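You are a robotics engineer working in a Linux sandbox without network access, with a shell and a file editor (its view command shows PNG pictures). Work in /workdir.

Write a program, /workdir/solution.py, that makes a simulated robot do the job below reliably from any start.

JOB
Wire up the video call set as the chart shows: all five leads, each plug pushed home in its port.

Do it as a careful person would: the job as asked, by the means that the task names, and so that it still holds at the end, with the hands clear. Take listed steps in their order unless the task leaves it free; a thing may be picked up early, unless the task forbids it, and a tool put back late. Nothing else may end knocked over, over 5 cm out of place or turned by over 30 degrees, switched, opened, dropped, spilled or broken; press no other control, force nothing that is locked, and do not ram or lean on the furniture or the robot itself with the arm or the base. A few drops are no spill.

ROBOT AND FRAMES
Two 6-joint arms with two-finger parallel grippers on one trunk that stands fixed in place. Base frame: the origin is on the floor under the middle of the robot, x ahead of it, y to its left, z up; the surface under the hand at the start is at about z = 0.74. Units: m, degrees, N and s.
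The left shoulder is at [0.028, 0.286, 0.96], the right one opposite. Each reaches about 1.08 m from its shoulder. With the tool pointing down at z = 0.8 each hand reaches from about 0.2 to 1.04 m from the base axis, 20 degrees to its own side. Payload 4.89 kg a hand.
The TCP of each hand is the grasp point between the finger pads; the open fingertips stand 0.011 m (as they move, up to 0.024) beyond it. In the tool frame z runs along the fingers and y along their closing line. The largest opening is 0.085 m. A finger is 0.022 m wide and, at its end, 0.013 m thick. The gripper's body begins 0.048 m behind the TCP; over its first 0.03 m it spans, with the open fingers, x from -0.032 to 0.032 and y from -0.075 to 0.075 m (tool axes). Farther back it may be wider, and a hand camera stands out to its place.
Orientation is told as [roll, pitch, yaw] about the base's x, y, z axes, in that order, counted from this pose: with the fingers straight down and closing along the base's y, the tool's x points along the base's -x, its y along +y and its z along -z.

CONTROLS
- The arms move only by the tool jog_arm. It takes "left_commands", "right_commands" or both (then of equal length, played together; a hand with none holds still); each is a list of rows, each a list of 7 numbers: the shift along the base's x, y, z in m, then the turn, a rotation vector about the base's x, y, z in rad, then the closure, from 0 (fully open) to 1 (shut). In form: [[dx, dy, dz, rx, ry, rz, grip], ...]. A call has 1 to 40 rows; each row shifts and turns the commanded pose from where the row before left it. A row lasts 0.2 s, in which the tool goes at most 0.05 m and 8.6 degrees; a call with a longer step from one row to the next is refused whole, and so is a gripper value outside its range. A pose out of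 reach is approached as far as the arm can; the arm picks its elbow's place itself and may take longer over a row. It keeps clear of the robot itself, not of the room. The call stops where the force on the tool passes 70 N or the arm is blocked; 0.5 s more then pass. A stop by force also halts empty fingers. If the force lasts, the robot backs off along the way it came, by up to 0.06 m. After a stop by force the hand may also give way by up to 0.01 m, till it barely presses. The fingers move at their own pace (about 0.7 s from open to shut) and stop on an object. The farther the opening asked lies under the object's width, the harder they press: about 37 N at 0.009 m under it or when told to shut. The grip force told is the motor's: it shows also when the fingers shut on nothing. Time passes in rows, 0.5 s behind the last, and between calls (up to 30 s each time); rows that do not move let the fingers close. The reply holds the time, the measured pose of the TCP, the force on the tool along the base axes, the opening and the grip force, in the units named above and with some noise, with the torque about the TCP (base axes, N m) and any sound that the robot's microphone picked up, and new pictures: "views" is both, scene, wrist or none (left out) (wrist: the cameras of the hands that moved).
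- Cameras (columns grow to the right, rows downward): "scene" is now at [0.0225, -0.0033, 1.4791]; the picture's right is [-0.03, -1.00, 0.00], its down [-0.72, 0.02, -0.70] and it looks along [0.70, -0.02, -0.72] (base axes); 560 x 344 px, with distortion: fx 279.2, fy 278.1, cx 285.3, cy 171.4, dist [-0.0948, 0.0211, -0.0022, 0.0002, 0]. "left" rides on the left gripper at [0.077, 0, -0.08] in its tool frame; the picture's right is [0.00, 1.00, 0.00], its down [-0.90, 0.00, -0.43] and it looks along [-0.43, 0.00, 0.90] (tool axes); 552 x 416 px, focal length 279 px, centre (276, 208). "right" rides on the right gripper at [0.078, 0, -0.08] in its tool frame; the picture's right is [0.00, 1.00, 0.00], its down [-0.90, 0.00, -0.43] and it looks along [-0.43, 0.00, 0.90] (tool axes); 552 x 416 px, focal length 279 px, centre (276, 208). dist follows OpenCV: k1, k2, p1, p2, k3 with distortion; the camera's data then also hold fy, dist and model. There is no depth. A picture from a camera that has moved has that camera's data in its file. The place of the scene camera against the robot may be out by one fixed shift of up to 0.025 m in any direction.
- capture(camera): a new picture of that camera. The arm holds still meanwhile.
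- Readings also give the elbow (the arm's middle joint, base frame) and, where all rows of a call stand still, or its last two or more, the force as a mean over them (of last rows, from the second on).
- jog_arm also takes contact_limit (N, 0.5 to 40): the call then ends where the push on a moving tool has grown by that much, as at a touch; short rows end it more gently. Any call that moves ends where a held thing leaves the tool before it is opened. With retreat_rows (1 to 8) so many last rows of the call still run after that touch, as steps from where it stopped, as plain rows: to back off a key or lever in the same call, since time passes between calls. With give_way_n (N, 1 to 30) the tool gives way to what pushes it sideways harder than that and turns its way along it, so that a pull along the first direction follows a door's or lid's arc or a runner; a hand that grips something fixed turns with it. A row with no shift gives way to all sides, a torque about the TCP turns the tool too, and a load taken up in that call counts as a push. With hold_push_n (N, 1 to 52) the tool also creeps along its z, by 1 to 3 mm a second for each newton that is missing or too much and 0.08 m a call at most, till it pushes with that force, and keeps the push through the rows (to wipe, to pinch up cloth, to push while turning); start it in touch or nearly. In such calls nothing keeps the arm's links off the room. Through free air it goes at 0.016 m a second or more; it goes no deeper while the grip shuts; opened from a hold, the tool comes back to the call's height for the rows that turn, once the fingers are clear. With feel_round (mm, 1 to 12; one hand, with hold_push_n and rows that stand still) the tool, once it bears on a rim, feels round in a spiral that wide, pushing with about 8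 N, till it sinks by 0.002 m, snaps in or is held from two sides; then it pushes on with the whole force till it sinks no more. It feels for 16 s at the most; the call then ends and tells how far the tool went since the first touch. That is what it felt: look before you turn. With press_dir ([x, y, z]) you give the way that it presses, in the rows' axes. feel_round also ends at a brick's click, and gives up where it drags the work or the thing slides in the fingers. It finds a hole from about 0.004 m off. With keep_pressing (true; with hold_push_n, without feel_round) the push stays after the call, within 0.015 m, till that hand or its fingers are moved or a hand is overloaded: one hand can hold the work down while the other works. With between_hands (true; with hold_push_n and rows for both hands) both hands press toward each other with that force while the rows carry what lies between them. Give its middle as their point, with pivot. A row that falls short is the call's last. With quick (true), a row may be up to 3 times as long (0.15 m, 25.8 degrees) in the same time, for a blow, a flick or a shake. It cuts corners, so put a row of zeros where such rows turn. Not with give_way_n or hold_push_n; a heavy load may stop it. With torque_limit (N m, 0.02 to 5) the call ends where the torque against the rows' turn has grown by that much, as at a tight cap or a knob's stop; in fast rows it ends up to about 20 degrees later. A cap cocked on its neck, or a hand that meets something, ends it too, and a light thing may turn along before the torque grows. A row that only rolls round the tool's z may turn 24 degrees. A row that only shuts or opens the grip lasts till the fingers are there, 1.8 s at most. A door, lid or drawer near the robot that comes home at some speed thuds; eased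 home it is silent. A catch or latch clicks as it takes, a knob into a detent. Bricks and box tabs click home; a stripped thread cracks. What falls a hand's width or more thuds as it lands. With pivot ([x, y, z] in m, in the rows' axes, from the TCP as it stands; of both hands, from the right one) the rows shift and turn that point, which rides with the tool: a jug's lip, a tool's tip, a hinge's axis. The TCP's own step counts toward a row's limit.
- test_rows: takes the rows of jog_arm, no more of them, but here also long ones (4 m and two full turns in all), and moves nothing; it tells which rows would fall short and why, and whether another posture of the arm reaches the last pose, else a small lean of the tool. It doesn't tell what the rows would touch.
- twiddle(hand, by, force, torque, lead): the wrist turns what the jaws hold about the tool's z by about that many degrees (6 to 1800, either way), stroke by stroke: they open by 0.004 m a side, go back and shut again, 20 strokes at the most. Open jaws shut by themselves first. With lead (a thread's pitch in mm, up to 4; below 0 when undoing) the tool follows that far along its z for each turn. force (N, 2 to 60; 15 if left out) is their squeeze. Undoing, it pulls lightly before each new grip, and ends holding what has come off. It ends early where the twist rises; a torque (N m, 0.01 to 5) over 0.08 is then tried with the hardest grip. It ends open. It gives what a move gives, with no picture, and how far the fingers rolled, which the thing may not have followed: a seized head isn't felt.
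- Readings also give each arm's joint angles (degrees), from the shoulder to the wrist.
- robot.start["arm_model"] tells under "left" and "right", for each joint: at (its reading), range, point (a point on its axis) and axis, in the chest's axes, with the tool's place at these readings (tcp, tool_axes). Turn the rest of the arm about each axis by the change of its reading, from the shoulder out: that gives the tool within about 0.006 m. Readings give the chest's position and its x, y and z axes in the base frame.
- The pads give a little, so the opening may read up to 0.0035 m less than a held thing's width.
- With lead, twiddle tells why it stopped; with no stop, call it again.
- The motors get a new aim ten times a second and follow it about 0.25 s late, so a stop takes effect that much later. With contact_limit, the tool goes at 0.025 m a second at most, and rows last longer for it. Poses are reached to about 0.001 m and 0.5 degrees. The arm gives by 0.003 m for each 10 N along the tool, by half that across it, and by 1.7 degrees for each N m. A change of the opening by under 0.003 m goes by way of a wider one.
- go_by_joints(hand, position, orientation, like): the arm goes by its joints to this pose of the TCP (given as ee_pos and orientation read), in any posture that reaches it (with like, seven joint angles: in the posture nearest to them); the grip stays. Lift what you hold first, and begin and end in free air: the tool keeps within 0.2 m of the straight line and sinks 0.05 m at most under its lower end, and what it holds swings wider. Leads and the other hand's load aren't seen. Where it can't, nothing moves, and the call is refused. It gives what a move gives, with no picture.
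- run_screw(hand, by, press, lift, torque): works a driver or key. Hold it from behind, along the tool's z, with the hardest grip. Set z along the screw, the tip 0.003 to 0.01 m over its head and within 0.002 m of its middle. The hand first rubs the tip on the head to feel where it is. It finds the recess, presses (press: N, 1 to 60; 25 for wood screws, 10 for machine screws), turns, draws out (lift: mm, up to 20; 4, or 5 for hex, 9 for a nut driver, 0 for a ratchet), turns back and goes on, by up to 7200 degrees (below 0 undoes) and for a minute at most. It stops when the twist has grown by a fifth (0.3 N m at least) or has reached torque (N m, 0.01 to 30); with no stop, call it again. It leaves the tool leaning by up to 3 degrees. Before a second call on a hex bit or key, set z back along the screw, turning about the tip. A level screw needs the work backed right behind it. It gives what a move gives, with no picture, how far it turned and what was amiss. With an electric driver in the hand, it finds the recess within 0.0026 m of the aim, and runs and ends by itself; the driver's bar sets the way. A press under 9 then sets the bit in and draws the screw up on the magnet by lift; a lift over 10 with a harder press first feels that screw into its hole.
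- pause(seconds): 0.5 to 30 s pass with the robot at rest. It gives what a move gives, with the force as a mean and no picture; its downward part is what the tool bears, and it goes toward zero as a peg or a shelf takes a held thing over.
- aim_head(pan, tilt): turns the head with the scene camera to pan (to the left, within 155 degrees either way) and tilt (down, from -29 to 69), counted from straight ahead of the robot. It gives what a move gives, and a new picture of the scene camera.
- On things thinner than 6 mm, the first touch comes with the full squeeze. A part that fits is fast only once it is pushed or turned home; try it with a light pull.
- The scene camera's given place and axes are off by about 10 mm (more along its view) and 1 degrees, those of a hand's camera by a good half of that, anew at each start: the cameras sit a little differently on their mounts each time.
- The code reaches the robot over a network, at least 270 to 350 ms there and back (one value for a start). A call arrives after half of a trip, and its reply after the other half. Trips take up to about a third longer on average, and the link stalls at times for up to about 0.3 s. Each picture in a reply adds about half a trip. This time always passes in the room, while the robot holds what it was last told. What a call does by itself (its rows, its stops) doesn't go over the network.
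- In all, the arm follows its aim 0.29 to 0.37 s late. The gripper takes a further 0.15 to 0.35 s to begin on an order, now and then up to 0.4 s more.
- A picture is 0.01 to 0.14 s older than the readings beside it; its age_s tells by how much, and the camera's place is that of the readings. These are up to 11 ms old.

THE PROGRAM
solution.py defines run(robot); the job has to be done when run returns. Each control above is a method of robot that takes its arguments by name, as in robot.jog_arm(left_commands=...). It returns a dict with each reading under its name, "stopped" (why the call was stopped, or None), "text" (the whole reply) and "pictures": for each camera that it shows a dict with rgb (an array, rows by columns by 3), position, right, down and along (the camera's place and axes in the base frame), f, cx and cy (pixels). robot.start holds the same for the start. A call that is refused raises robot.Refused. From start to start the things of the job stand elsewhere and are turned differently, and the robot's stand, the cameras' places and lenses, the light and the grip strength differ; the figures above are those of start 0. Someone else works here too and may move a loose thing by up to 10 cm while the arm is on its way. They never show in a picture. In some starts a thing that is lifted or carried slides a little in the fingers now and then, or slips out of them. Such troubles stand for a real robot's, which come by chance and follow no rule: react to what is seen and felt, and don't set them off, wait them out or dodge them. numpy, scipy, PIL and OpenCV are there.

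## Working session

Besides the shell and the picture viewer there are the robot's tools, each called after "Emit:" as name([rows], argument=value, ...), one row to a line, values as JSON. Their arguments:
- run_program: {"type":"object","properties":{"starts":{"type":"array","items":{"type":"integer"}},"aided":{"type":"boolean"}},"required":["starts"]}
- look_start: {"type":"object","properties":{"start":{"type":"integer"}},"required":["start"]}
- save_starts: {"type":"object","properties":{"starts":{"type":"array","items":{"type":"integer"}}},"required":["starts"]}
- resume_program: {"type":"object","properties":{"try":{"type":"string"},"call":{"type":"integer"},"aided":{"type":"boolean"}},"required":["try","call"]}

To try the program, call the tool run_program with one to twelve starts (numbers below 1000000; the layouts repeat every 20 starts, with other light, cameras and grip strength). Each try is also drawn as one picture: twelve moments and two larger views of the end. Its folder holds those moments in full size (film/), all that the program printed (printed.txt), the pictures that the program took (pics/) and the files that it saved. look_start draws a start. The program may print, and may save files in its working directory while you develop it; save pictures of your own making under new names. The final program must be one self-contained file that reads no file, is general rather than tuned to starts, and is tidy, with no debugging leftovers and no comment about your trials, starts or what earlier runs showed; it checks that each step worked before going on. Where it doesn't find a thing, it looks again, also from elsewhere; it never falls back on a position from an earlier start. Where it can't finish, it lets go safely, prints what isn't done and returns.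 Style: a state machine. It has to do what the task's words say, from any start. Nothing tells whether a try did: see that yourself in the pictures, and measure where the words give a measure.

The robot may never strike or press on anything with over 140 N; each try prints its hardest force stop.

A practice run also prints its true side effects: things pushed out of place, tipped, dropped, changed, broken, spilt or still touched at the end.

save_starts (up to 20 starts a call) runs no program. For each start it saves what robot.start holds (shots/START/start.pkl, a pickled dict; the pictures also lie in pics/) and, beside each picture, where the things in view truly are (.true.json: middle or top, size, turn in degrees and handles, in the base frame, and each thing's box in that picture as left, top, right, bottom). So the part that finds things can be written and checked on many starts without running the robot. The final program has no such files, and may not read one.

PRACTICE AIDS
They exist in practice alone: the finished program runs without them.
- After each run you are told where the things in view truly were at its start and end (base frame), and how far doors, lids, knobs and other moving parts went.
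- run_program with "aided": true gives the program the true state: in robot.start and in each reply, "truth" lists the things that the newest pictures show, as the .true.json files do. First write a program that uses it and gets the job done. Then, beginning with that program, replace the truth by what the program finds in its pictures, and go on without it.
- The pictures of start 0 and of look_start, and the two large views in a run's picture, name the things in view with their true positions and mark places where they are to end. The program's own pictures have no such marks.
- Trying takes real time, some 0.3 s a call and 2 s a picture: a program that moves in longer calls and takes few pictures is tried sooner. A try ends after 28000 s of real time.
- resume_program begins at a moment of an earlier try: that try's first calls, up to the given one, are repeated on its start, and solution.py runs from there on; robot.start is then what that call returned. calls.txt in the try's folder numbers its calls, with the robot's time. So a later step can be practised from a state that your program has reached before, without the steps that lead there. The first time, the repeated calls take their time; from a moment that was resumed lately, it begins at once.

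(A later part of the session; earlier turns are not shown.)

```bash
cd /workdir && sed -n 880,1002p solution.py; for s in 100 101 102 103 104 105 106 107 108 109 110 111; do echo $s $(ls runs/024_start$s/pics/*.png | tail -10 | xargs -n1 basename); done; cat runs/024_start100/pics/271_left.json
```

```text
        rows = [[*shift / count, *twist / count, self.grip]] * count + [[0.0] * 6 + [self.grip]] * rest
        for first in range(0, len(rows), 40):
            self.jog(rows[first:first + 40], **options)
            if self.stopped:
                return False
        return True

    def is_at(self, position, axes):
        return (np.linalg.norm(self.position - position) < 0.008
                and np.linalg.norm(rotation_vector(self.axes @ axes.T)) < 0.04)

    def look(self):
        rgb = self.robot.capture(camera=self.name)["pictures"][self.name]["rgb"]
        opening = FULL_OPENING if self.grip == 0.0 else self.width
        return View(self.camera, rgb, (self.aim + self.position) / 2, self.axes, opening)


# ---------------------------------------------------------------- the job

MAX_ROUNDS = 60
MAX_PUSHES = 3
TRAVEL_HEIGHT = 0.075
CARRY_HEIGHT = 0.060
PUSH_FORCE = 18.0
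HOME_TOLERANCE = 0.0013
TIP_SAG = 0.0006


class State(Enum):
    SURVEY = auto()
    OVERVIEW = auto()
    INSPECT = auto()
    APPROACH = auto()
    GRASP = auto()
    CARRY = auto()
    INSERT = auto()
    RELEASE = auto()
    SET_DOWN = auto()
    UNPLUG = auto()
    PULL_CLEAR = auto()
    FINAL_CHECK = auto()
    RESEAT = auto()
    FINISH = auto()


class Job:
    """The state machine. Each state has a method of its name, which returns the next state."""

    def __init__(self, robot):
        self.robot = robot
        self.hands = [Hand(robot, "left", 1), Hand(robot, "right", -1)]
        self.row = None
        self.seated, self.loose, self.overviews = set(), {}, {}
        self.last_seen = {index: place for index, (_, place) in enumerate(PORTS)}
        self.tried, self.pushed_again, self.mistaken, self.rounds = {}, Counter(), [], 0
        self.gaps, self.snapped = {}, set()
        # The lead in turn, and the plug in work: who takes it where and how, what follows the grasp, and how it then
        # sits in the tool frame. A plug of another lead is only taken out of the way.
        self.lead = self.hand = self.port = self.plug = self.grip = self.around = self.purpose = self.held = None

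    def run(self):
        state = State.SURVEY
        while state is not State.FINISH:
            try:
                state = getattr(self, state.name.lower())()
            except (self.robot.Refused, ValueError, cv2.error) as fault:
                print(f"The step {state.name} broke off:", fault)
                self.rounds += MAX_ROUNDS // 4
                state = State.SET_DOWN if self.held and state is not State.SET_DOWN else State.OVERVIEW
        self.finish()

    # ------------------------------------------------------------ moves and looks

    def travel(self, hand, place, tilt, yaw=0.0):
        """Brings the open, empty hand to a place of the row's frame, high enough over all plugs."""
        self.rise(hand)
        return hand.move(self.row.to_base(place), tool_axes(self.row.yaw + yaw, tilt), FULL_OPENING)

    def rise(self, hand):
        missing = self.row.table + TRAVEL_HEIGHT + fingertip(hand.width) - hand.aim[2]
        if missing > 0.012:
            hand.move(hand.aim + UP * missing, step=0.015)

    def take_hand(self, *places):
        """The hand for work at these places along the row; the other one makes room for it."""
        hand, other = self.hands if sum(places) > 0 else self.hands[::-1]
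        if min(abs(self.row.from_base(other.aim)[1] - y) for y in places) < 0.33:
            self.park(other)
        return hand

    def park(self, hand):
        self.travel(hand, (-0.16, 0.40 * hand.side, 0.24), 0.0)

    def look_down(self, hand, x, y):
        """A picture from above a place of the row's frame, as nearly as the boxes and the microphone allow."""
        limit = -0.075 if y > self.row.places()[0] - 0.1 else -0.05
        self.travel(hand, (min(x + 0.059, limit), y, 0.11), -12.0)
        return hand.look()

    def port_gap(self, index):
        """Looks closely at a port, thrice unless all is well: how far its plug stands out, or None if none is in it."""
        y = self.row.places()[index]
        hand, gaps = self.take_hand(y), []
        for aside in (0.0, 0.02, -0.02):
            self.travel(hand, (-0.06, y + aside, 0.085), -5.0)
            gap = find_gap(hand.look(), self.row, index)
            gaps += [] if gap is None else [gap]
            if gaps and np.mean(gaps) < HOME_TOLERANCE:
                break
        return np.mean(gaps) if gaps else None

    def remedy(self, index):
        """Looks closely at a seated plug; returns the state that it calls for, if any."""
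        gap = self.gaps[index] = self.port_gap(index)
        if gap is None:
            self.seated.remove(index)
            return State.OVERVIEW
        self.port, self.plug = index, seat(self.row, index).moved(np.r_[-gap, np.zeros(5)])
        doubts = [gap > HOME_TOLERANCE, index not in self.snapped]
        self.pushed_again[index] += any(doubts)
        if any(doubts) and self.pushed_again[index] <= MAX_PUSHES:
            return State.RESEAT
        return State.UNPLUG if all(doubts) or gap > 3 * HOME_TOLERANCE else None
100 262_left.png 264_left.png 266_left.png 269_left.png 271_left.png 274_right.png 276_right.png 278_right.png 281_right.png 283_right.png
101 283_left.png 286_left.png 288_left.png 291_left.png 293_left.png 296_right.png 298_right.png 300_right.png 302_right.png 304_right.png
102 328_left.png 330_left.png 332_left.png 335_left.png 337_left.png 341_right.png 343_right.png 345_right.png 347_right.png 349_right.png
103 243_left.png 246_left.png 248_left.png 251_left.png 253_left.png 256_right.png 258_right.png 260_right.png 262_right.png 265_right.png
104 314_left.png 316_left.png 318_left.png 322_left.png 324_left.png 327_right.png 329_right.png 331_right.png 333_right.png 335_right.png
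105 254_left.png 257_left.png 259_left.png 262_left.png 264_left.png 267_right.png 269_right.png 271_right.png 273_right.png 275_right.png
106 248_left.png 250_left.png 252_left.png 255_left.png 258_left.png 261_right.png 263_right.png 265_right.png 267_right.png 269_right.png
107 256_left.png 258_left.png 260_left.png 263_left.png 265_left.png 269_right.png 271_right.png 273_right.png 275_right.png 277_right.png
108 380_left.png 382_left.png 384_left.png 387_left.png 389_left.png 393_right.png 395_right.png 397_right.png 399_right.png 401_right.png
109 382_left.png 384_left.png 386_left.png 389_left.png 391_left.png 394_right.png 396_right.png 399_right.png 401_right.png 403_right.png
110 247_left.png 249_left.png 251_left.png 254_left.png 256_left.png 260_right.png 262_right.png 264_right.png 266_right.png 268_right.png
111 249_left.png 252_left.png 254_left.png 257_left.png 259_left.png 262_right.png 264_right.png 266_right.png 268_right.png 270_right.png
{"position": [0.736, -0.0254, 0.9097], "right": [0.0042, 1.0, -0.0005], "down": [0.9361, -0.0036, 0.3517], "along": [0.3517, -0.002, -0.9361], "f": 278.7, "cx": 276.0, "cy": 208.0, "age_s": 0.02}
```

```bash
cd /workdir && cat > fin_mont.py <<'EOF'
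import sys, glob, cv2, numpy as np
run = sys.argv[1]; starts = sys.argv[2:]
tiles = []
for s in starts:
    pics = sorted(glob.glob(f"runs/{run}_start{s}/pics/*.png"))
    p = pics[-10]
    im = cv2.imread(p)
    t = cv2.resize(im[140:260, 196:356], None, fx=2.5, fy=2.5, interpolation=cv2.INTER_CUBIC)
    t = np.clip(t.astype(np.float32) * 1.4, 0, 255).astype(np.uint8)
    cv2.putText(t, f"{s} {p.split('/')[-1]}", (5, 18), cv2.FONT_HERSHEY_SIMPLEX, 0.55, (255, 255, 255), 2)
    tiles.append(t)
while len(tiles) % 4: tiles.append(tiles[0] * 0)
cv2.imwrite(f"fin_{run}.png", np.vstack([np.hstack(tiles[i:i+4]) for i in range(0, len(tiles), 4)]))
EOF
python3 fin_mont.py 024 100 101 102 103 104 105 106 107 108 109 110 111; grep -il "left the tool\|thud" runs/024_*/calls.txt; for s in 102 104 108 109; do awk '{print $4}' runs/024_start$s/calls.txt | sort | uniq -c | tr '\n' ' '; echo; done
```

```text
     78 capture     226 jog_arm 
     86 capture     206 jog_arm 
     86 capture     268 jog_arm 
     98 capture     259 jog_arm 
```

View /workdir/fin_024.png

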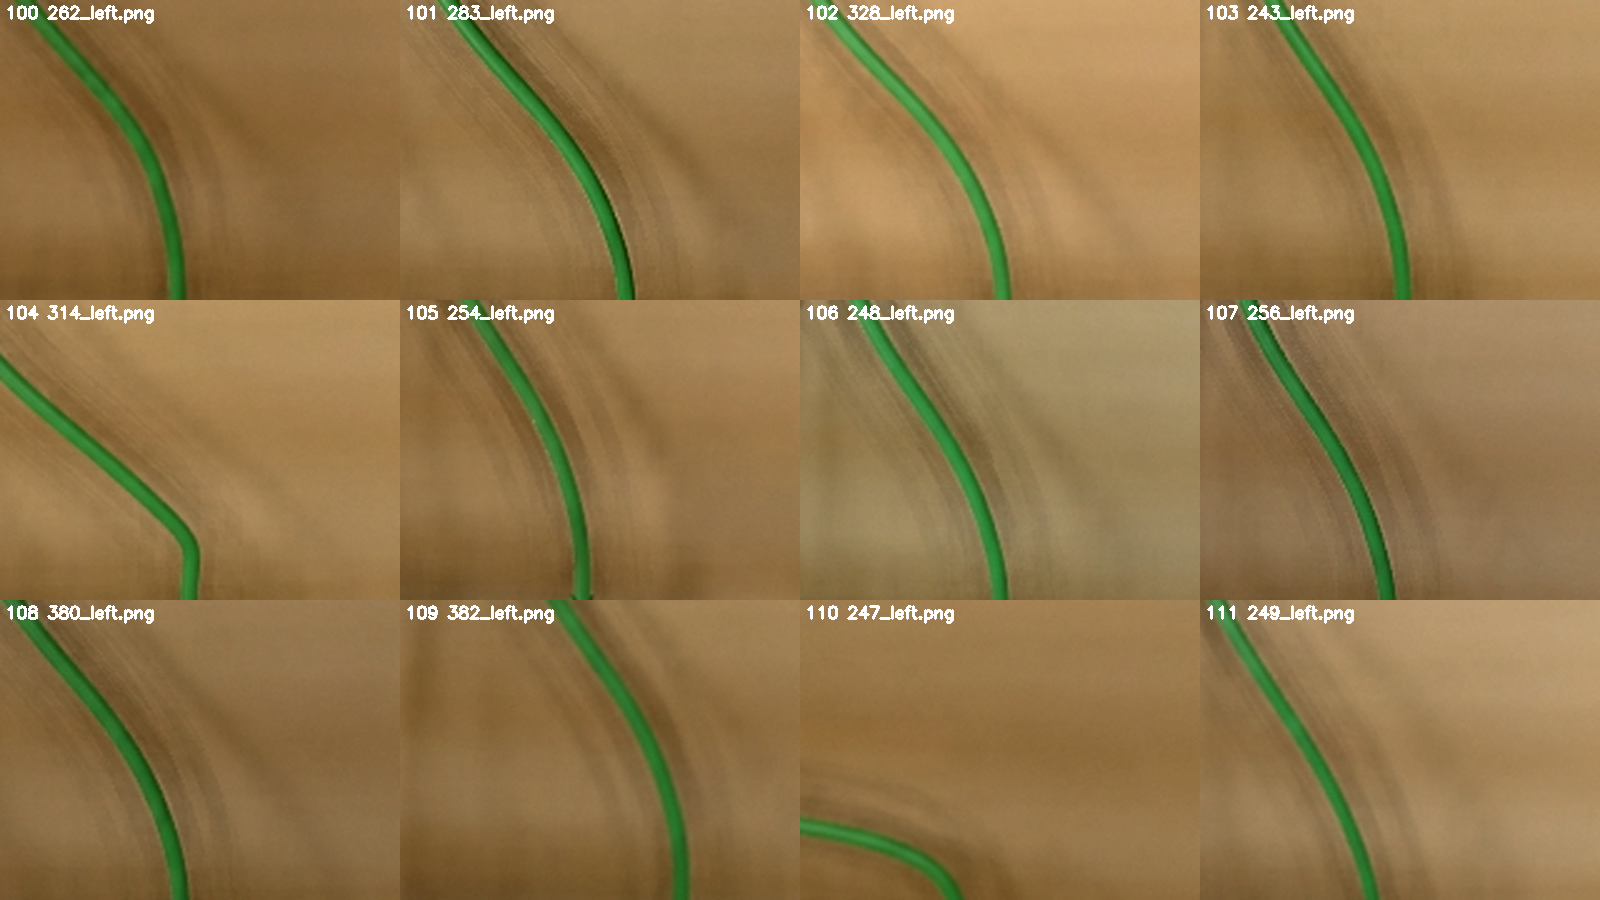

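```bash
cd /workdir && sed -i 's/im\[140:260, 196:356\]/im[255:375, 196:356]/' fin_mont.py && python3 fin_mont.py 024 100 101 102 103 104 105 106 107 108 109 110 111
```

```text
(no output)
```

View /workdir/fin_024.png

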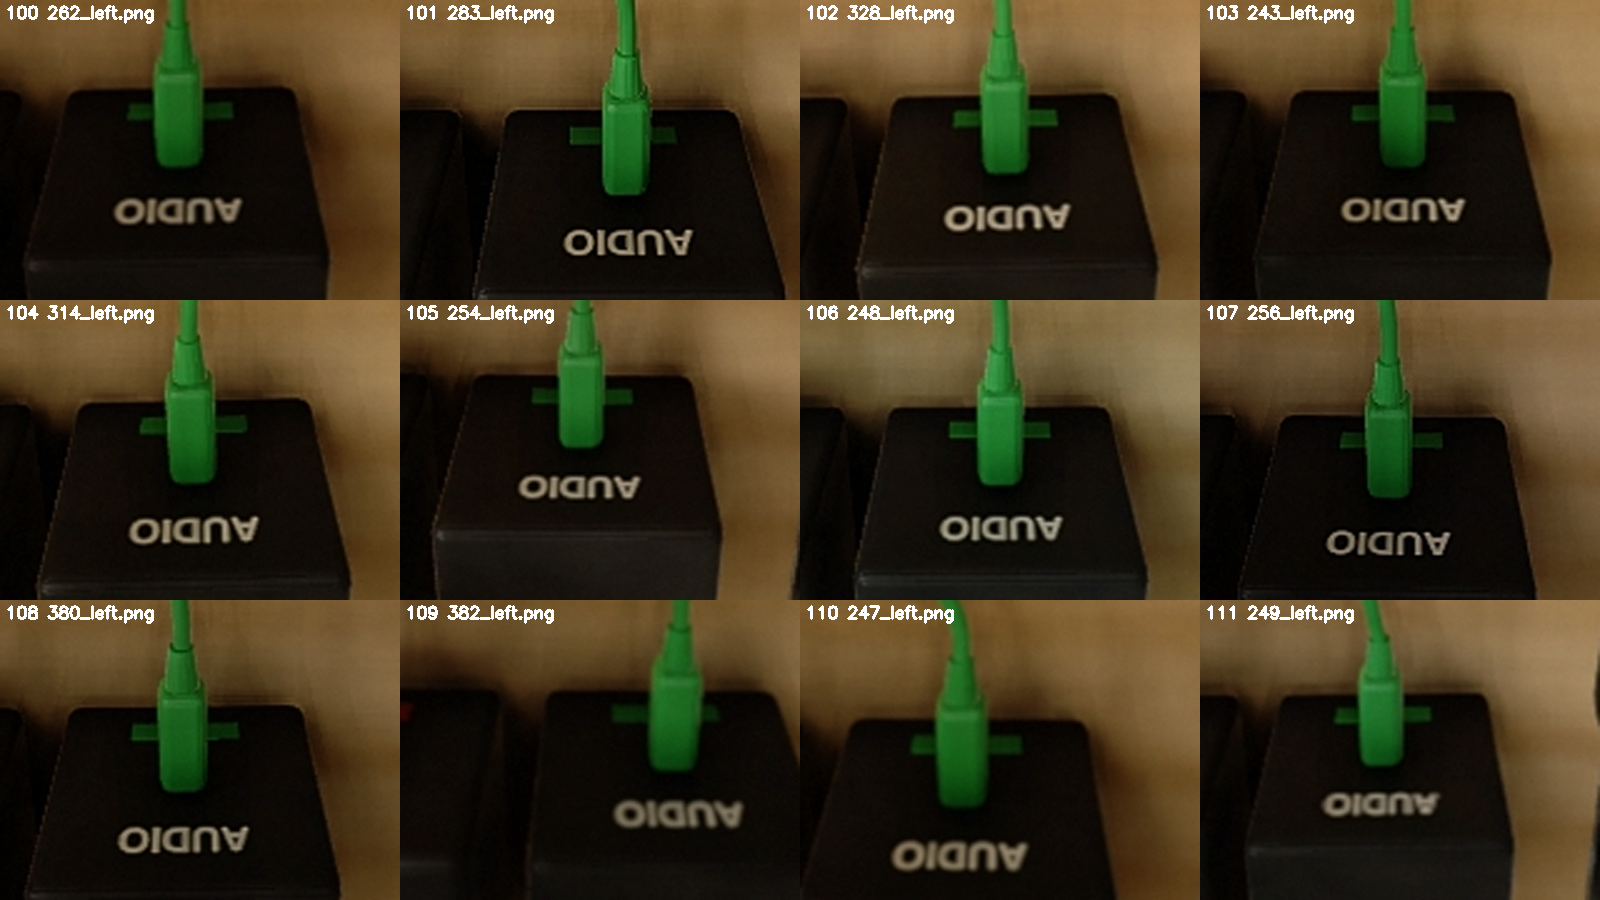

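Emit:
run_program(starts=[112,113,114,115,116,117,118,119,7131,7148,7229,7304])

```text
start 112: the program ran to its end; ended at 546 s after 237 calls; force stops 0; side effects: none; picture: runs/025_start112/film.png
truly, at the start (base frame, m): green lead middle [0.55, 0.355, 0.743]; green plug middle [0.684, 0.345, 0.745], turned -107.0 degrees; green plug middle [0.667, 0.288, 0.745], turned -107.0 degrees; red lead middle [0.472, 0.387, 0.742]; red plug middle [0.603, 0.402, 0.745], turned -97.0 degrees; red plug middle [0.596, 0.342, 0.745], turned -97.0 degrees; blue lead middle [0.539, 0.019, 0.743]; blue plug middle [0.627, 0.116, 0.745], turned -56.0 degrees; blue plug middle [0.663, 0.068, 0.745], turned -58.0 degrees; yellow lead middle [0.437, -0.247, 0.742]; yellow plug middle [0.542, -0.163, 0.746], turned -64.0 degrees; yellow plug middle [0.568, -0.217, 0.746], turned -64.0 degrees; white lead middle [0.531, -0.065, 0.743]; white plug middle [0.656, -0.02, 0.746], turned -82.0 degrees; white plug middle [0.662, -0.079, 0.746], turned -86.0 degrees; power supply middle [0.52, 0.55, 0.781], turned 0.0 degrees
truly, at the end (base frame, m): green lead middle [0.583, 0.297, 0.753]; green plug middle [0.703, 0.408, 0.77], turned -90.0 degrees; green plug middle [0.703, 0.242, 0.77], turned -90.0 degrees; red lead middle [0.575, 0.264, 0.754]; red plug middle [0.699, 0.326, 0.77], turned -90.0 degrees; red plug middle [0.699, 0.182, 0.77], turned -90.0 degrees; blue lead middle [0.59, 0.032, 0.755]; blue plug middle [0.7, 0.122, 0.77], turned -90.0 degrees; blue plug middle [0.7, 0.042, 0.77], turned -90.0 degrees; yellow lead middle [0.575, -0.089, 0.754]; yellow plug middle [0.704, -0.018, 0.77], turned -90.0 degrees; yellow plug middle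 [0.704, -0.158, 0.77], turned -90.0 degrees; white lead middle [0.583, -0.115, 0.753]; white plug middle [0.701, -0.078, 0.77], turned -90.0 degrees; white plug middle [0.701, -0.218, 0.77], turned -91.0 degrees; power supply middle [0.52, 0.55, 0.781], turned 0.0 degrees
All five leads are plugged in.

start 113: the program ran to its end; ended at 1509 s after 673 calls; force stops 0; side effects: none; picture: runs/025_start113/film.png
truly, at the start (base frame, m): green lead middle [0.612, 0.016, 0.742]; green plug middle [0.709, 0.109, 0.745], turned -59.0 degrees; green plug middle [0.74, 0.058, 0.745], turned -59.0 degrees; red lead middle [0.636, 0.214, 0.742]; red plug middle [0.769, 0.216, 0.745], turned -102.0 degrees; red plug middle [0.756, 0.158, 0.745], turned -102.0 degrees; blue lead middle [0.558, -0.109, 0.743]; blue plug middle [0.652, -0.014, 0.745], turned -57.0 degrees; blue plug middle [0.68, -0.061, 0.746], turned -56.0 degrees; yellow lead middle [0.661, -0.299, 0.742]; yellow plug middle [0.789, -0.34, 0.746], turned -120.0 degrees; yellow plug middle [0.759, -0.392, 0.746], turned -120.0 degrees; white lead middle [0.654, -0.122, 0.743]; white plug middle [0.773, -0.067, 0.746], turned -76.0 degrees; white plug middle [0.787, -0.125, 0.746], turned -78.0 degrees; power supply middle [0.62, 0.4, 0.781], turned 0.0 degrees
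truly, at the end (base frame, m): green lead middle [0.678, 0.164, 0.753]; green plug middle [0.803, 0.258, 0.77], turned -90.0 degrees; green plug middle [0.803, 0.092, 0.77], turned -90.0 degrees; red lead middle [0.681, 0.135, 0.754]; red plug middle [0.799, 0.176, 0.77], turned -90.0 degrees; red plug middle [0.799, 0.032, 0.769], turned -90.0 degrees; blue lead middle [0.675, -0.077, 0.755]; blue plug middle [0.8, -0.028, 0.77], turned -90.0 degrees; blue plug middle [0.8, -0.108, 0.772], turned -90.0 degrees; yellow lead middle [0.734, -0.191, 0.766]; yellow plug middle [0.803, -0.168, 0.77], turned -90.0 degrees; yellow plug middle [0.803, -0.308, 0.77], turned -90.0 degrees; white lead middle [0.721, -0.228, 0.763]; white plug middle [0.801, -0.228, 0.77], turned -90.0 degrees; white plug middle [0.801, -0.368, 0.77], turned -91.0 degrees; power supply middle [0.62, 0.4, 0.781], turned 0.0 degrees
All five leads are plugged in.

start 114: the program ran to its end; ended at 654 s after 280 calls; force stops 0; side effects: none; picture: runs/025_start114/film.png
truly, at the start (base frame, m): green lead middle [0.48, 0.178, 0.743]; green plug middle [0.614, 0.176, 0.745], turned -101.0 degrees; green plug middle [0.602, 0.118, 0.745], turned -105.0 degrees; red lead middle [0.489, 0.279, 0.743]; red plug middle [0.595, 0.358, 0.745], turned -66.0 degrees; red plug middle [0.619, 0.303, 0.745], turned -66.0 degrees; blue lead middle [0.449, 0.023, 0.742]; blue plug middle [0.574, 0.066, 0.745], turned -84.0 degrees; blue plug middle [0.58, 0.006, 0.745], turned -84.0 degrees; yellow lead middle [0.521, -0.186, 0.743]; yellow plug middle [0.647, -0.18, 0.747], turned -100.0 degrees; yellow plug middle [0.652, -0.24, 0.746], turned -100.0 degrees; white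 lead middle [0.533, -0.131, 0.743]; white plug middle [0.636, -0.041, 0.746], turned -57.0 degrees; white plug middle [0.659, -0.1, 0.746], turned -60.0 degrees; power supply middle [0.52, 0.5, 0.781], turned 0.0 degrees
truly, at the end (base frame, m): green lead middle [0.576, 0.278, 0.755]; green plug middle [0.703, 0.358, 0.77], turned -90.0 degrees; green plug middle [0.703, 0.192, 0.77], turned -90.0 degrees; red lead middle [0.574, 0.206, 0.753]; red plug middle [0.699, 0.276, 0.77], turned -90.0 degrees; red plug middle [0.699, 0.132, 0.77], turned -90.0 degrees; blue lead middle [0.573, 0.027, 0.754]; blue plug middle [0.7, 0.072, 0.77], turned -90.0 degrees; blue plug middle [0.7, -0.008, 0.77], turned -90.0 degrees; yellow lead middle [0.584, -0.153, 0.755]; yellow plug middle [0.704, -0.068, 0.77], turned -90.0 degrees; yellow plug middle [0.703, -0.208, 0.77], turned -90.0 degrees; white lead middle [0.603, -0.145, 0.756]; white plug middle [0.701, -0.128, 0.77], turned -90.0 degrees; white plug middle [0.701, -0.268, 0.77], turned -90.0 degrees; power supply middle [0.52, 0.5, 0.781], turned 0.0 degrees
All five leads are plugged in.

start 115: the program ran to its end; ended at 601 s after 260 calls; force stops 0; side effects: none; picture: runs/025_start115/film.png
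truly, at the start (base frame, m): green lead middle [0.649, 0.171, 0.742]; green plug middle [0.783, 0.155, 0.745], turned -110.0 degrees; green plug middle [0.762, 0.099, 0.745], turned -110.0 degrees; red lead middle [0.656, 0.269, 0.742]; red plug middle [0.79, 0.275, 0.745], turned -95.0 degrees; red plug middle [0.775, 0.219, 0.745], turned -106.0 degrees; blue lead middle [0.559, -0.081, 0.742]; blue plug middle [0.685, -0.039, 0.745], turned -85.0 degrees; blue plug middle [0.691, -0.099, 0.745], turned -85.0 degrees; yellow lead middle [0.579, -0.367, 0.742]; yellow plug middle [0.707, -0.324, 0.746], turned -84.0 degrees; yellow plug middle [0.713, -0.383, 0.746], turned -84.0 degrees; white lead middle [0.616, -0.25, 0.742]; white plug middle [0.728, -0.179, 0.746], turned -71.0 degrees; white plug middle [0.747, -0.236, 0.746], turned -71.0 degrees; power supply middle [0.62, 0.4, 0.781], turned 0.0 degrees
truly, at the end (base frame, m): green lead middle [0.695, 0.165, 0.756]; green plug middle [0.803, 0.092, 0.77], turned -90.0 degrees; green plug middle [0.802, 0.258, 0.77], turned -89.0 degrees; red lead middle [0.675, 0.112, 0.753]; red plug middle [0.799, 0.176, 0.77], turned -90.0 degrees; red plug middle [0.799, 0.032, 0.77], turned -90.0 degrees; blue lead middle [0.673, -0.063, 0.754]; blue plug middle [0.8, -0.028, 0.77], turned -90.0 degrees; blue plug middle [0.801, -0.108, 0.77], turned -90.0 degrees; yellow lead middle [0.676, -0.245, 0.754]; yellow plug middle [0.803, -0.168, 0.77], turned -90.0 degrees; yellow plug middle [0.803, -0.308, 0.77], turned -90.0 degrees; white lead middle [0.679, -0.272, 0.753]; white plug middle [0.801, -0.228, 0.77], turned -90.0 degrees; white plug middle [0.801, -0.368, 0.77], turned -90.0 degrees; power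 supply middle [0.62, 0.4, 0.781], turned 0.0 degrees
All five leads are plugged in.

start 116: the program ran to its end; ended at 581 s after 250 calls; force stops 0; side effects: none; picture: runs/025_start116/film.png
truly, at the start (base frame, m): green lead middle [0.584, 0.125, 0.742]; green plug middle [0.694, 0.203, 0.745], turned -67.0 degrees; green plug middle [0.717, 0.148, 0.745], turned -67.0 degrees; red lead middle [0.468, 0.193, 0.742]; red plug middle [0.574, 0.273, 0.745], turned -66.0 degrees; red plug middle [0.598, 0.218, 0.745], turned -66.0 degrees; blue lead middle [0.606, -0.014, 0.742]; blue plug middle [0.738, 0.003, 0.745], turned -96.0 degrees; blue plug middle [0.732, -0.057, 0.745], turned -96.0 degrees; yellow lead middle [0.429, -0.31, 0.741]; yellow plug middle [0.521, -0.213, 0.746], turned -56.0 degrees; yellow plug middle [0.555, -0.263, 0.746], turned -56.0 degrees; white lead middle [0.565, -0.14, 0.742]; white plug middle [0.696, -0.159, 0.746], turned -111.0 degrees; white plug middle [0.674, -0.215, 0.746], turned -111.0 degrees; power supply middle [0.57, 0.45, 0.781], turned 0.0 degrees
truly, at the end (base frame, m): green lead middle [0.633, 0.196, 0.753]; green plug middle [0.753, 0.142, 0.77], turned -90.0 degrees; red lead middle [0.624, 0.163, 0.753]; red plug middle [0.749, 0.226, 0.77], turned -90.0 degrees; red plug middle [0.749, 0.082, 0.769], turned -91.0 degrees; blue lead middle [0.623, -0.013, 0.755]; blue plug middle [0.75, 0.022, 0.77], turned -90.0 degrees; blue plug middle [0.75, -0.058, 0.771], turned -90.0 degrees; yellow lead middle [0.627, -0.206, 0.754]; yellow plug middle [0.754, -0.118, 0.77], turned -90.0 degrees; yellow plug middle [0.754, -0.258, 0.77], turned -90.0 degrees; white lead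 middle [0.626, -0.233, 0.754]; white plug middle [0.751, -0.178, 0.77], turned -90.0 degrees; white plug middle [0.751, -0.318, 0.77], turned -90.0 degrees; power supply middle [0.57, 0.45, 0.781], turned 0.0 degrees; blue drive middle [0.66, -0.49, 0.748], turned -94.0 degrees
truly, parts that move: green mailer left inner wall turns from 90 (shut) to 0 (open) degrees: 0 at the start, 0 to 0 on the way, 0 at the end
All five leads are plugged in.

start 117: the program ran to its end; ended at 566 s after 256 calls; force stops 0; side effects: none; picture: runs/025_start117/film.png
truly, at the start (base frame, m): green lead middle [0.538, 0.208, 0.744]; green plug middle [0.665, 0.245, 0.745], turned -85.0 degrees; green plug middle [0.669, 0.186, 0.745], turned -85.0 degrees; red lead middle [0.411, 0.244, 0.742]; red plug middle [0.543, 0.238, 0.745], turned -106.0 degrees; red plug middle [0.527, 0.18, 0.745], turned -106.0 degrees; blue lead middle [0.513, 0.109, 0.742]; blue plug middle [0.645, 0.103, 0.745], turned -105.0 degrees; blue plug middle [0.629, 0.045, 0.745], turned -105.0 degrees; yellow lead middle [0.525, -0.218, 0.742]; yellow plug middle [0.65, -0.167, 0.746], turned -80.0 degrees; yellow plug middle [0.66, -0.226, 0.746], turned -80.0 degrees; white lead middle [0.453, 0.0, 0.742]; white plug middle [0.584, -0.017, 0.746], turned -110.0 degrees; white plug middle [0.563, -0.073, 0.746], turned -110.0 degrees; blue drive middle [0.61, -0.44, 0.748], turned -94.0 degrees
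truly, at the end (base frame, m): green lead middle [0.577, 0.279, 0.754]; green plug middle [0.703, 0.358, 0.77], turned -90.0 degrees; green plug middle [0.703, 0.192, 0.77], turned -90.0 degrees; red lead middle [0.574, 0.2, 0.754]; red plug middle [0.699, 0.276, 0.771], turned -90.0 degrees; red plug middle [0.699, 0.132, 0.77], turned -90.0 degrees; blue lead middle [0.573, 0.028, 0.754]; blue plug middle [0.7, 0.072, 0.77], turned -90.0 degrees; blue plug middle [0.701, -0.008, 0.77], turned -90.0 degrees; yellow lead middle [0.576, -0.139, 0.752]; yellow plug middle [0.704, -0.068, 0.77], turned -90.0 degrees; yellow plug middle [0.704, -0.207, 0.77], turned -90.0 degrees; white lead middle [0.575, -0.201, 0.755]; white plug middle [0.701, -0.128, 0.77], turned -90.0 degrees; white plug middle [0.701, -0.268, 0.77], turned -90.0 degrees; power supply middle [0.52, 0.5, 0.781], turned 0.0 degrees
All five leads are plugged in.

start 118: the program ran to its end; ended at 520 s after 234 calls; force stops 0; side effects: none; picture: runs/025_start118/film.png
truly, at the start (base frame, m): green lead middle [0.556, 0.08, 0.742]; green plug middle [0.685, 0.116, 0.745], turned -87.0 degrees; green plug middle [0.688, 0.059, 0.745], turned -87.0 degrees; red lead middle [0.588, 0.202, 0.742]; red plug middle [0.72, 0.212, 0.745], turned -99.0 degrees; red plug middle [0.711, 0.153, 0.745], turned -99.0 degrees; blue lead middle [0.598, 0.014, 0.744]; blue plug middle [0.721, -0.038, 0.745], turned -122.0 degrees; blue plug middle [0.684, -0.085, 0.745], turned -124.0 degrees; yellow lead middle [0.534, -0.334, 0.742]; yellow plug middle [0.657, -0.279, 0.746], turned -79.0 degrees; yellow plug middle [0.669, -0.338, 0.746], turned -79.0 degrees; white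 lead middle [0.624, -0.234, 0.742]; white plug middle [0.734, -0.161, 0.746], turned -69.0 degrees; white plug middle [0.755, -0.217, 0.746], turned -69.0 degrees; power supply middle [0.62, 0.4, 0.781], turned 0.0 degrees
truly, at the end (base frame, m): green lead middle [0.681, 0.149, 0.755]; green plug middle [0.803, 0.258, 0.77], turned -90.0 degrees; green plug middle [0.803, 0.092, 0.77], turned -90.0 degrees; red lead middle [0.675, 0.115, 0.754]; red plug middle [0.799, 0.176, 0.77], turned -90.0 degrees; red plug middle [0.799, 0.032, 0.77], turned -90.0 degrees; blue lead middle [0.673, -0.073, 0.754]; blue plug middle [0.8, -0.028, 0.77], turned -90.0 degrees; blue plug middle [0.8, -0.108, 0.77], turned -90.0 degrees; yellow lead middle [0.676, -0.245, 0.754]; yellow plug middle [0.804, -0.167, 0.77], turned -90.0 degrees; yellow plug middle [0.804, -0.308, 0.77], turned -90.0 degrees; white lead middle [0.68, -0.272, 0.753]; white plug middle [0.801, -0.228, 0.77], turned -90.0 degrees; white plug middle [0.801, -0.368, 0.77], turned -90.0 degrees; power supply middle [0.62, 0.4, 0.781], turned 0.0 degrees
All five leads are plugged in.

start 119: the program ran to its end; ended at 578 s after 260 calls; force stops 0; side effects: none; picture: runs/025_start119/film.png
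truly, at the start (base frame, m): green lead middle [0.576, 0.069, 0.742]; green plug middle [0.705, 0.107, 0.745], turned -86.0 degrees; green plug middle [0.709, 0.047, 0.745], turned -86.0 degrees; red lead middle [0.556, 0.191, 0.742]; red plug middle [0.678, 0.243, 0.745], turned -80.0 degrees; red plug middle [0.689, 0.184, 0.745], turned -80.0 degrees; blue lead middle [0.499, -0.091, 0.742]; blue plug middle [0.609, -0.015, 0.745], turned -68.0 degrees; blue plug middle [0.631, -0.071, 0.745], turned -68.0 degrees; yellow lead middle [0.536, -0.252, 0.742]; yellow plug middle [0.663, -0.296, 0.746], turned -117.0 degrees; yellow plug middle [0.631, -0.346, 0.746], turned -122.0 degrees; white lead middle [0.46, -0.198, 0.743]; white plug middle [0.589, -0.142, 0.746], turned -75.0 degrees; white plug middle [0.581, -0.192, 0.747], turned -72.0 degrees; orange drive middle [0.51, -0.54, 0.748], turned -87.0 degrees
truly, at the end (base frame, m): green lead middle [0.63, 0.155, 0.755]; green plug middle [0.753, 0.258, 0.77], turned -90.0 degrees; green plug middle [0.753, 0.092, 0.77], turned -90.0 degrees; red lead middle [0.627, 0.118, 0.754]; red plug middle [0.749, 0.176, 0.77], turned -90.0 degrees; red plug middle [0.749, 0.032, 0.77], turned -90.0 degrees; blue lead middle [0.623, -0.073, 0.754]; blue plug middle [0.75, -0.028, 0.77], turned -90.0 degrees; blue plug middle [0.751, -0.108, 0.77], turned -90.0 degrees; yellow lead middle [0.626, -0.247, 0.754]; yellow plug middle [0.753, -0.168, 0.77], turned -90.0 degrees; yellow plug middle [0.754, -0.308, 0.77], turned -90.0 degrees; white lead middle [0.629, -0.273, 0.753]; white plug middle [0.751, -0.228, 0.77], turned -90.0 degrees; white plug middle [0.75, -0.367, 0.77], turned -92.0 degrees; power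 supply middle [0.57, 0.4, 0.781], turned 0.0 degrees
All five leads are plugged in.

start 7131: the program ran to its end; ended at 536 s after 231 calls; force stops 0; side effects: none; picture: runs/025_start7131/film.png
truly, at the start (base frame, m): green lead middle [0.376, -0.019, 0.761]; green plug middle [0.505, 0.03, 0.745], turned 117.0 degrees; green plug middle [0.491, -0.073, 0.745], turned 39.0 degrees; red lead middle [0.486, 0.203, 0.742]; red plug middle [0.614, 0.166, 0.745], turned -119.0 degrees; red plug middle [0.584, 0.114, 0.745], turned -119.0 degrees; blue lead middle [0.498, -0.176, 0.742]; blue plug middle [0.614, -0.112, 0.745], turned -76.0 degrees; blue plug middle [0.631, -0.17, 0.745], turned -74.0 degrees; yellow lead middle [0.42, -0.407, 0.742]; yellow plug middle [0.553, -0.387, 0.746], turned -94.0 degrees; yellow plug middle [0.548, -0.446, 0.746], turned -94.0 degrees; white lead middle [0.406, -0.102, 0.743]; white plug middle [0.538, -0.098, 0.746], turned -100.0 degrees; white plug middle [0.527, -0.157, 0.747], turned -104.0 degrees; blue drive middle [0.56, -0.59, 0.748], turned -94.0 degrees
truly, at the end (base frame, m): green lead middle [0.529, 0.118, 0.767]; green plug middle [0.653, 0.208, 0.77], turned 128.0 degrees; green plug middle [0.653, 0.042, 0.77], turned -61.0 degrees; red lead middle [0.53, 0.082, 0.753]; red plug middle [0.649, 0.126, 0.77], turned -90.0 degrees; red plug middle [0.649, -0.018, 0.77], turned -90.0 degrees; blue lead middle [0.523, -0.113, 0.754]; blue plug middle [0.65, -0.078, 0.77], turned -90.0 degrees; blue plug middle [0.651, -0.158, 0.77], turned -90.0 degrees; yellow lead middle [0.525, -0.285, 0.752]; yellow plug middle [0.653, -0.218, 0.769], turned -92.0 degrees; yellow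 plug middle [0.653, -0.358, 0.77], turned -90.0 degrees; white lead middle [0.524, -0.351, 0.755]; white plug middle [0.651, -0.278, 0.77], turned -90.0 degrees; white plug middle [0.65, -0.418, 0.771], turned -90.0 degrees; power supply middle [0.47, 0.35, 0.781], turned 0.0 degrees
All five leads are plugged in.

start 7148: the program ran to its end; ended at 914 s after 396 calls; force stops 0; side effects: none; picture: runs/025_start7148/film.png
truly, at the start (base frame, m): green lead middle [0.563, -0.01, 0.743]; green plug middle [0.667, 0.078, 0.745], turned -63.0 degrees; green plug middle [0.693, 0.022, 0.745], turned -62.0 degrees; red lead middle [0.623, 0.117, 0.742]; red plug middle [0.722, 0.204, 0.745], turned -62.0 degrees; red plug middle [0.75, 0.152, 0.745], turned -62.0 degrees; blue lead middle [0.585, -0.081, 0.743]; blue plug middle [0.714, -0.05, 0.745], turned -87.0 degrees; blue plug middle [0.715, -0.107, 0.745], turned -90.0 degrees; yellow lead middle [0.655, -0.439, 0.742]; yellow plug middle [0.751, -0.344, 0.746], turned -58.0 degrees; yellow plug middle [0.783, -0.395, 0.746], turned -58.0 degrees; white lead middle [0.635, -0.213, 0.742]; white plug middle [0.764, -0.183, 0.746], turned -90.0 degrees; white plug middle [0.764, -0.243, 0.746], turned -90.0 degrees; power supply middle [0.62, 0.4, 0.781], turned 0.0 degrees
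truly, at the end (base frame, m): green lead middle [0.682, 0.151, 0.756]; green plug middle [0.803, 0.258, 0.77], turned -90.0 degrees; green plug middle [0.803, 0.092, 0.77], turned -90.0 degrees; red lead middle [0.675, 0.117, 0.754]; red plug middle [0.799, 0.176, 0.77], turned -90.0 degrees; red plug middle [0.799, 0.032, 0.77], turned -90.0 degrees; blue lead middle [0.674, -0.063, 0.754]; blue plug middle [0.8, -0.028, 0.771], turned -90.0 degrees; blue plug middle [0.801, -0.108, 0.77], turned -90.0 degrees; yellow lead middle [0.679, -0.261, 0.753]; yellow plug middle [0.804, -0.168, 0.77], turned -90.0 degrees; yellow plug middle [0.804, -0.307, 0.77], turned -90.0 degrees; white lead middle [0.675, -0.287, 0.754]; white plug middle [0.801, -0.228, 0.77], turned -90.0 degrees; white plug middle [0.801, -0.367, 0.77], turned -91.0 degrees; power supply middle [0.62, 0.4, 0.781], turned 0.0 degrees
All five leads are plugged in.

start 7229: the program ran to its end; ended at 577 s after 245 calls; force stops 0; side effects: none; picture: runs/025_start7229/film.png
truly, at the start (base frame, m): green lead middle [0.641, 0.12, 0.742]; green plug middle [0.74, 0.213, 0.745], turned -59.0 degrees; green plug middle [0.769, 0.161, 0.745], turned -60.0 degrees; red lead middle [0.523, 0.271, 0.742]; red plug middle [0.654, 0.29, 0.745], turned -95.0 degrees; red plug middle [0.649, 0.23, 0.745], turned -95.0 degrees; blue lead middle [0.542, 0.041, 0.743]; blue plug middle [0.67, 0.052, 0.745], turned -97.0 degrees; blue plug middle [0.672, 0.006, 0.745], turned -94.0 degrees; yellow lead middle [0.51, -0.201, 0.742]; yellow plug middle [0.629, -0.139, 0.746], turned -75.0 degrees; yellow plug middle [0.645, -0.197, 0.746], turned -75.0 degrees; white lead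 middle [0.648, -0.059, 0.742]; white plug middle [0.778, -0.032, 0.746], turned -91.0 degrees; white plug middle [0.776, -0.092, 0.746], turned -91.0 degrees; power supply middle [0.62, 0.45, 0.781], turned 0.0 degrees
truly, at the end (base frame, m): green lead middle [0.687, 0.189, 0.754]; green plug middle [0.803, 0.142, 0.77], turned -90.0 degrees; red lead middle [0.674, 0.156, 0.754]; red plug middle [0.799, 0.226, 0.77], turned -90.0 degrees; red plug middle [0.799, 0.082, 0.77], turned -90.0 degrees; blue lead middle [0.673, -0.023, 0.754]; blue plug middle [0.8, 0.022, 0.77], turned -90.0 degrees; blue plug middle [0.8, -0.058, 0.77], turned -90.0 degrees; yellow lead middle [0.675, -0.192, 0.754]; yellow plug middle [0.804, -0.118, 0.77], turned -90.0 degrees; yellow plug middle [0.804, -0.258, 0.77], turned -90.0 degrees; white lead middle [0.675, -0.246, 0.752]; white plug middle [0.801, -0.178, 0.77], turned -90.0 degrees; white plug middle [0.8, -0.318, 0.769], turned -90.0 degrees; power supply middle [0.62, 0.45, 0.781], turned 0.0 degrees; blue drive middle [0.71, -0.49, 0.748], turned -94.0 degrees
All five leads are plugged in.

start 7304: the program ran to its end; ended at 695 s after 324 calls; force stops 0; side effects: none; picture: runs/025_start7304/film.png
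truly, at the start (base frame, m): green lead middle [0.597, 0.094, 0.742]; green plug middle [0.689, 0.055, 0.745], turned -89.0 degrees; green plug middle [0.691, -0.005, 0.745], turned -89.0 degrees; red lead middle [0.53, 0.269, 0.742]; red plug middle [0.662, 0.286, 0.745], turned -96.0 degrees; red plug middle [0.656, 0.226, 0.745], turned -96.0 degrees; blue lead middle [0.478, 0.036, 0.742]; blue plug middle [0.61, 0.054, 0.745], turned -95.0 degrees; blue plug middle [0.604, -0.006, 0.745], turned -95.0 degrees; yellow lead middle [0.456, -0.297, 0.742]; yellow plug middle [0.555, -0.207, 0.746], turned -61.0 degrees; yellow plug middle [0.585, -0.259, 0.746], turned -61.0 degrees; white lead middle [0.591, -0.168, 0.742]; white plug middle [0.707, -0.153, 0.746], turned -75.0 degrees; white plug middle [0.723, -0.211, 0.746], turned -75.0 degrees; power supply middle [0.57, 0.45, 0.781], turned 0.0 degrees
truly, at the end (base frame, m): green lead middle [0.644, 0.258, 0.756]; green plug middle [0.753, 0.308, 0.77], turned -90.0 degrees; green plug middle [0.753, 0.142, 0.77], turned -90.0 degrees; red lead middle [0.624, 0.153, 0.753]; red plug middle [0.749, 0.226, 0.77], turned -90.0 degrees; red plug middle [0.749, 0.082, 0.77], turned -90.0 degrees; blue lead middle [0.623, -0.023, 0.754]; blue plug middle [0.75, 0.022, 0.77], turned -90.0 degrees; blue plug middle [0.75, -0.058, 0.77], turned -90.0 degrees; yellow lead middle [0.625, -0.187, 0.754]; yellow plug middle [0.754, -0.118, 0.77], turned -90.0 degrees; yellow plug middle [0.754, -0.258, 0.77], turned -90.0 degrees; white lead middle [0.636, -0.21, 0.754]; white plug middle [0.751, -0.178, 0.77], turned -90.0 degrees; white plug middle [0.751, -0.318, 0.77], turned -90.0 degrees; power supply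 middle [0.57, 0.45, 0.781], turned 0.0 degrees
All five leads are plugged in.
```

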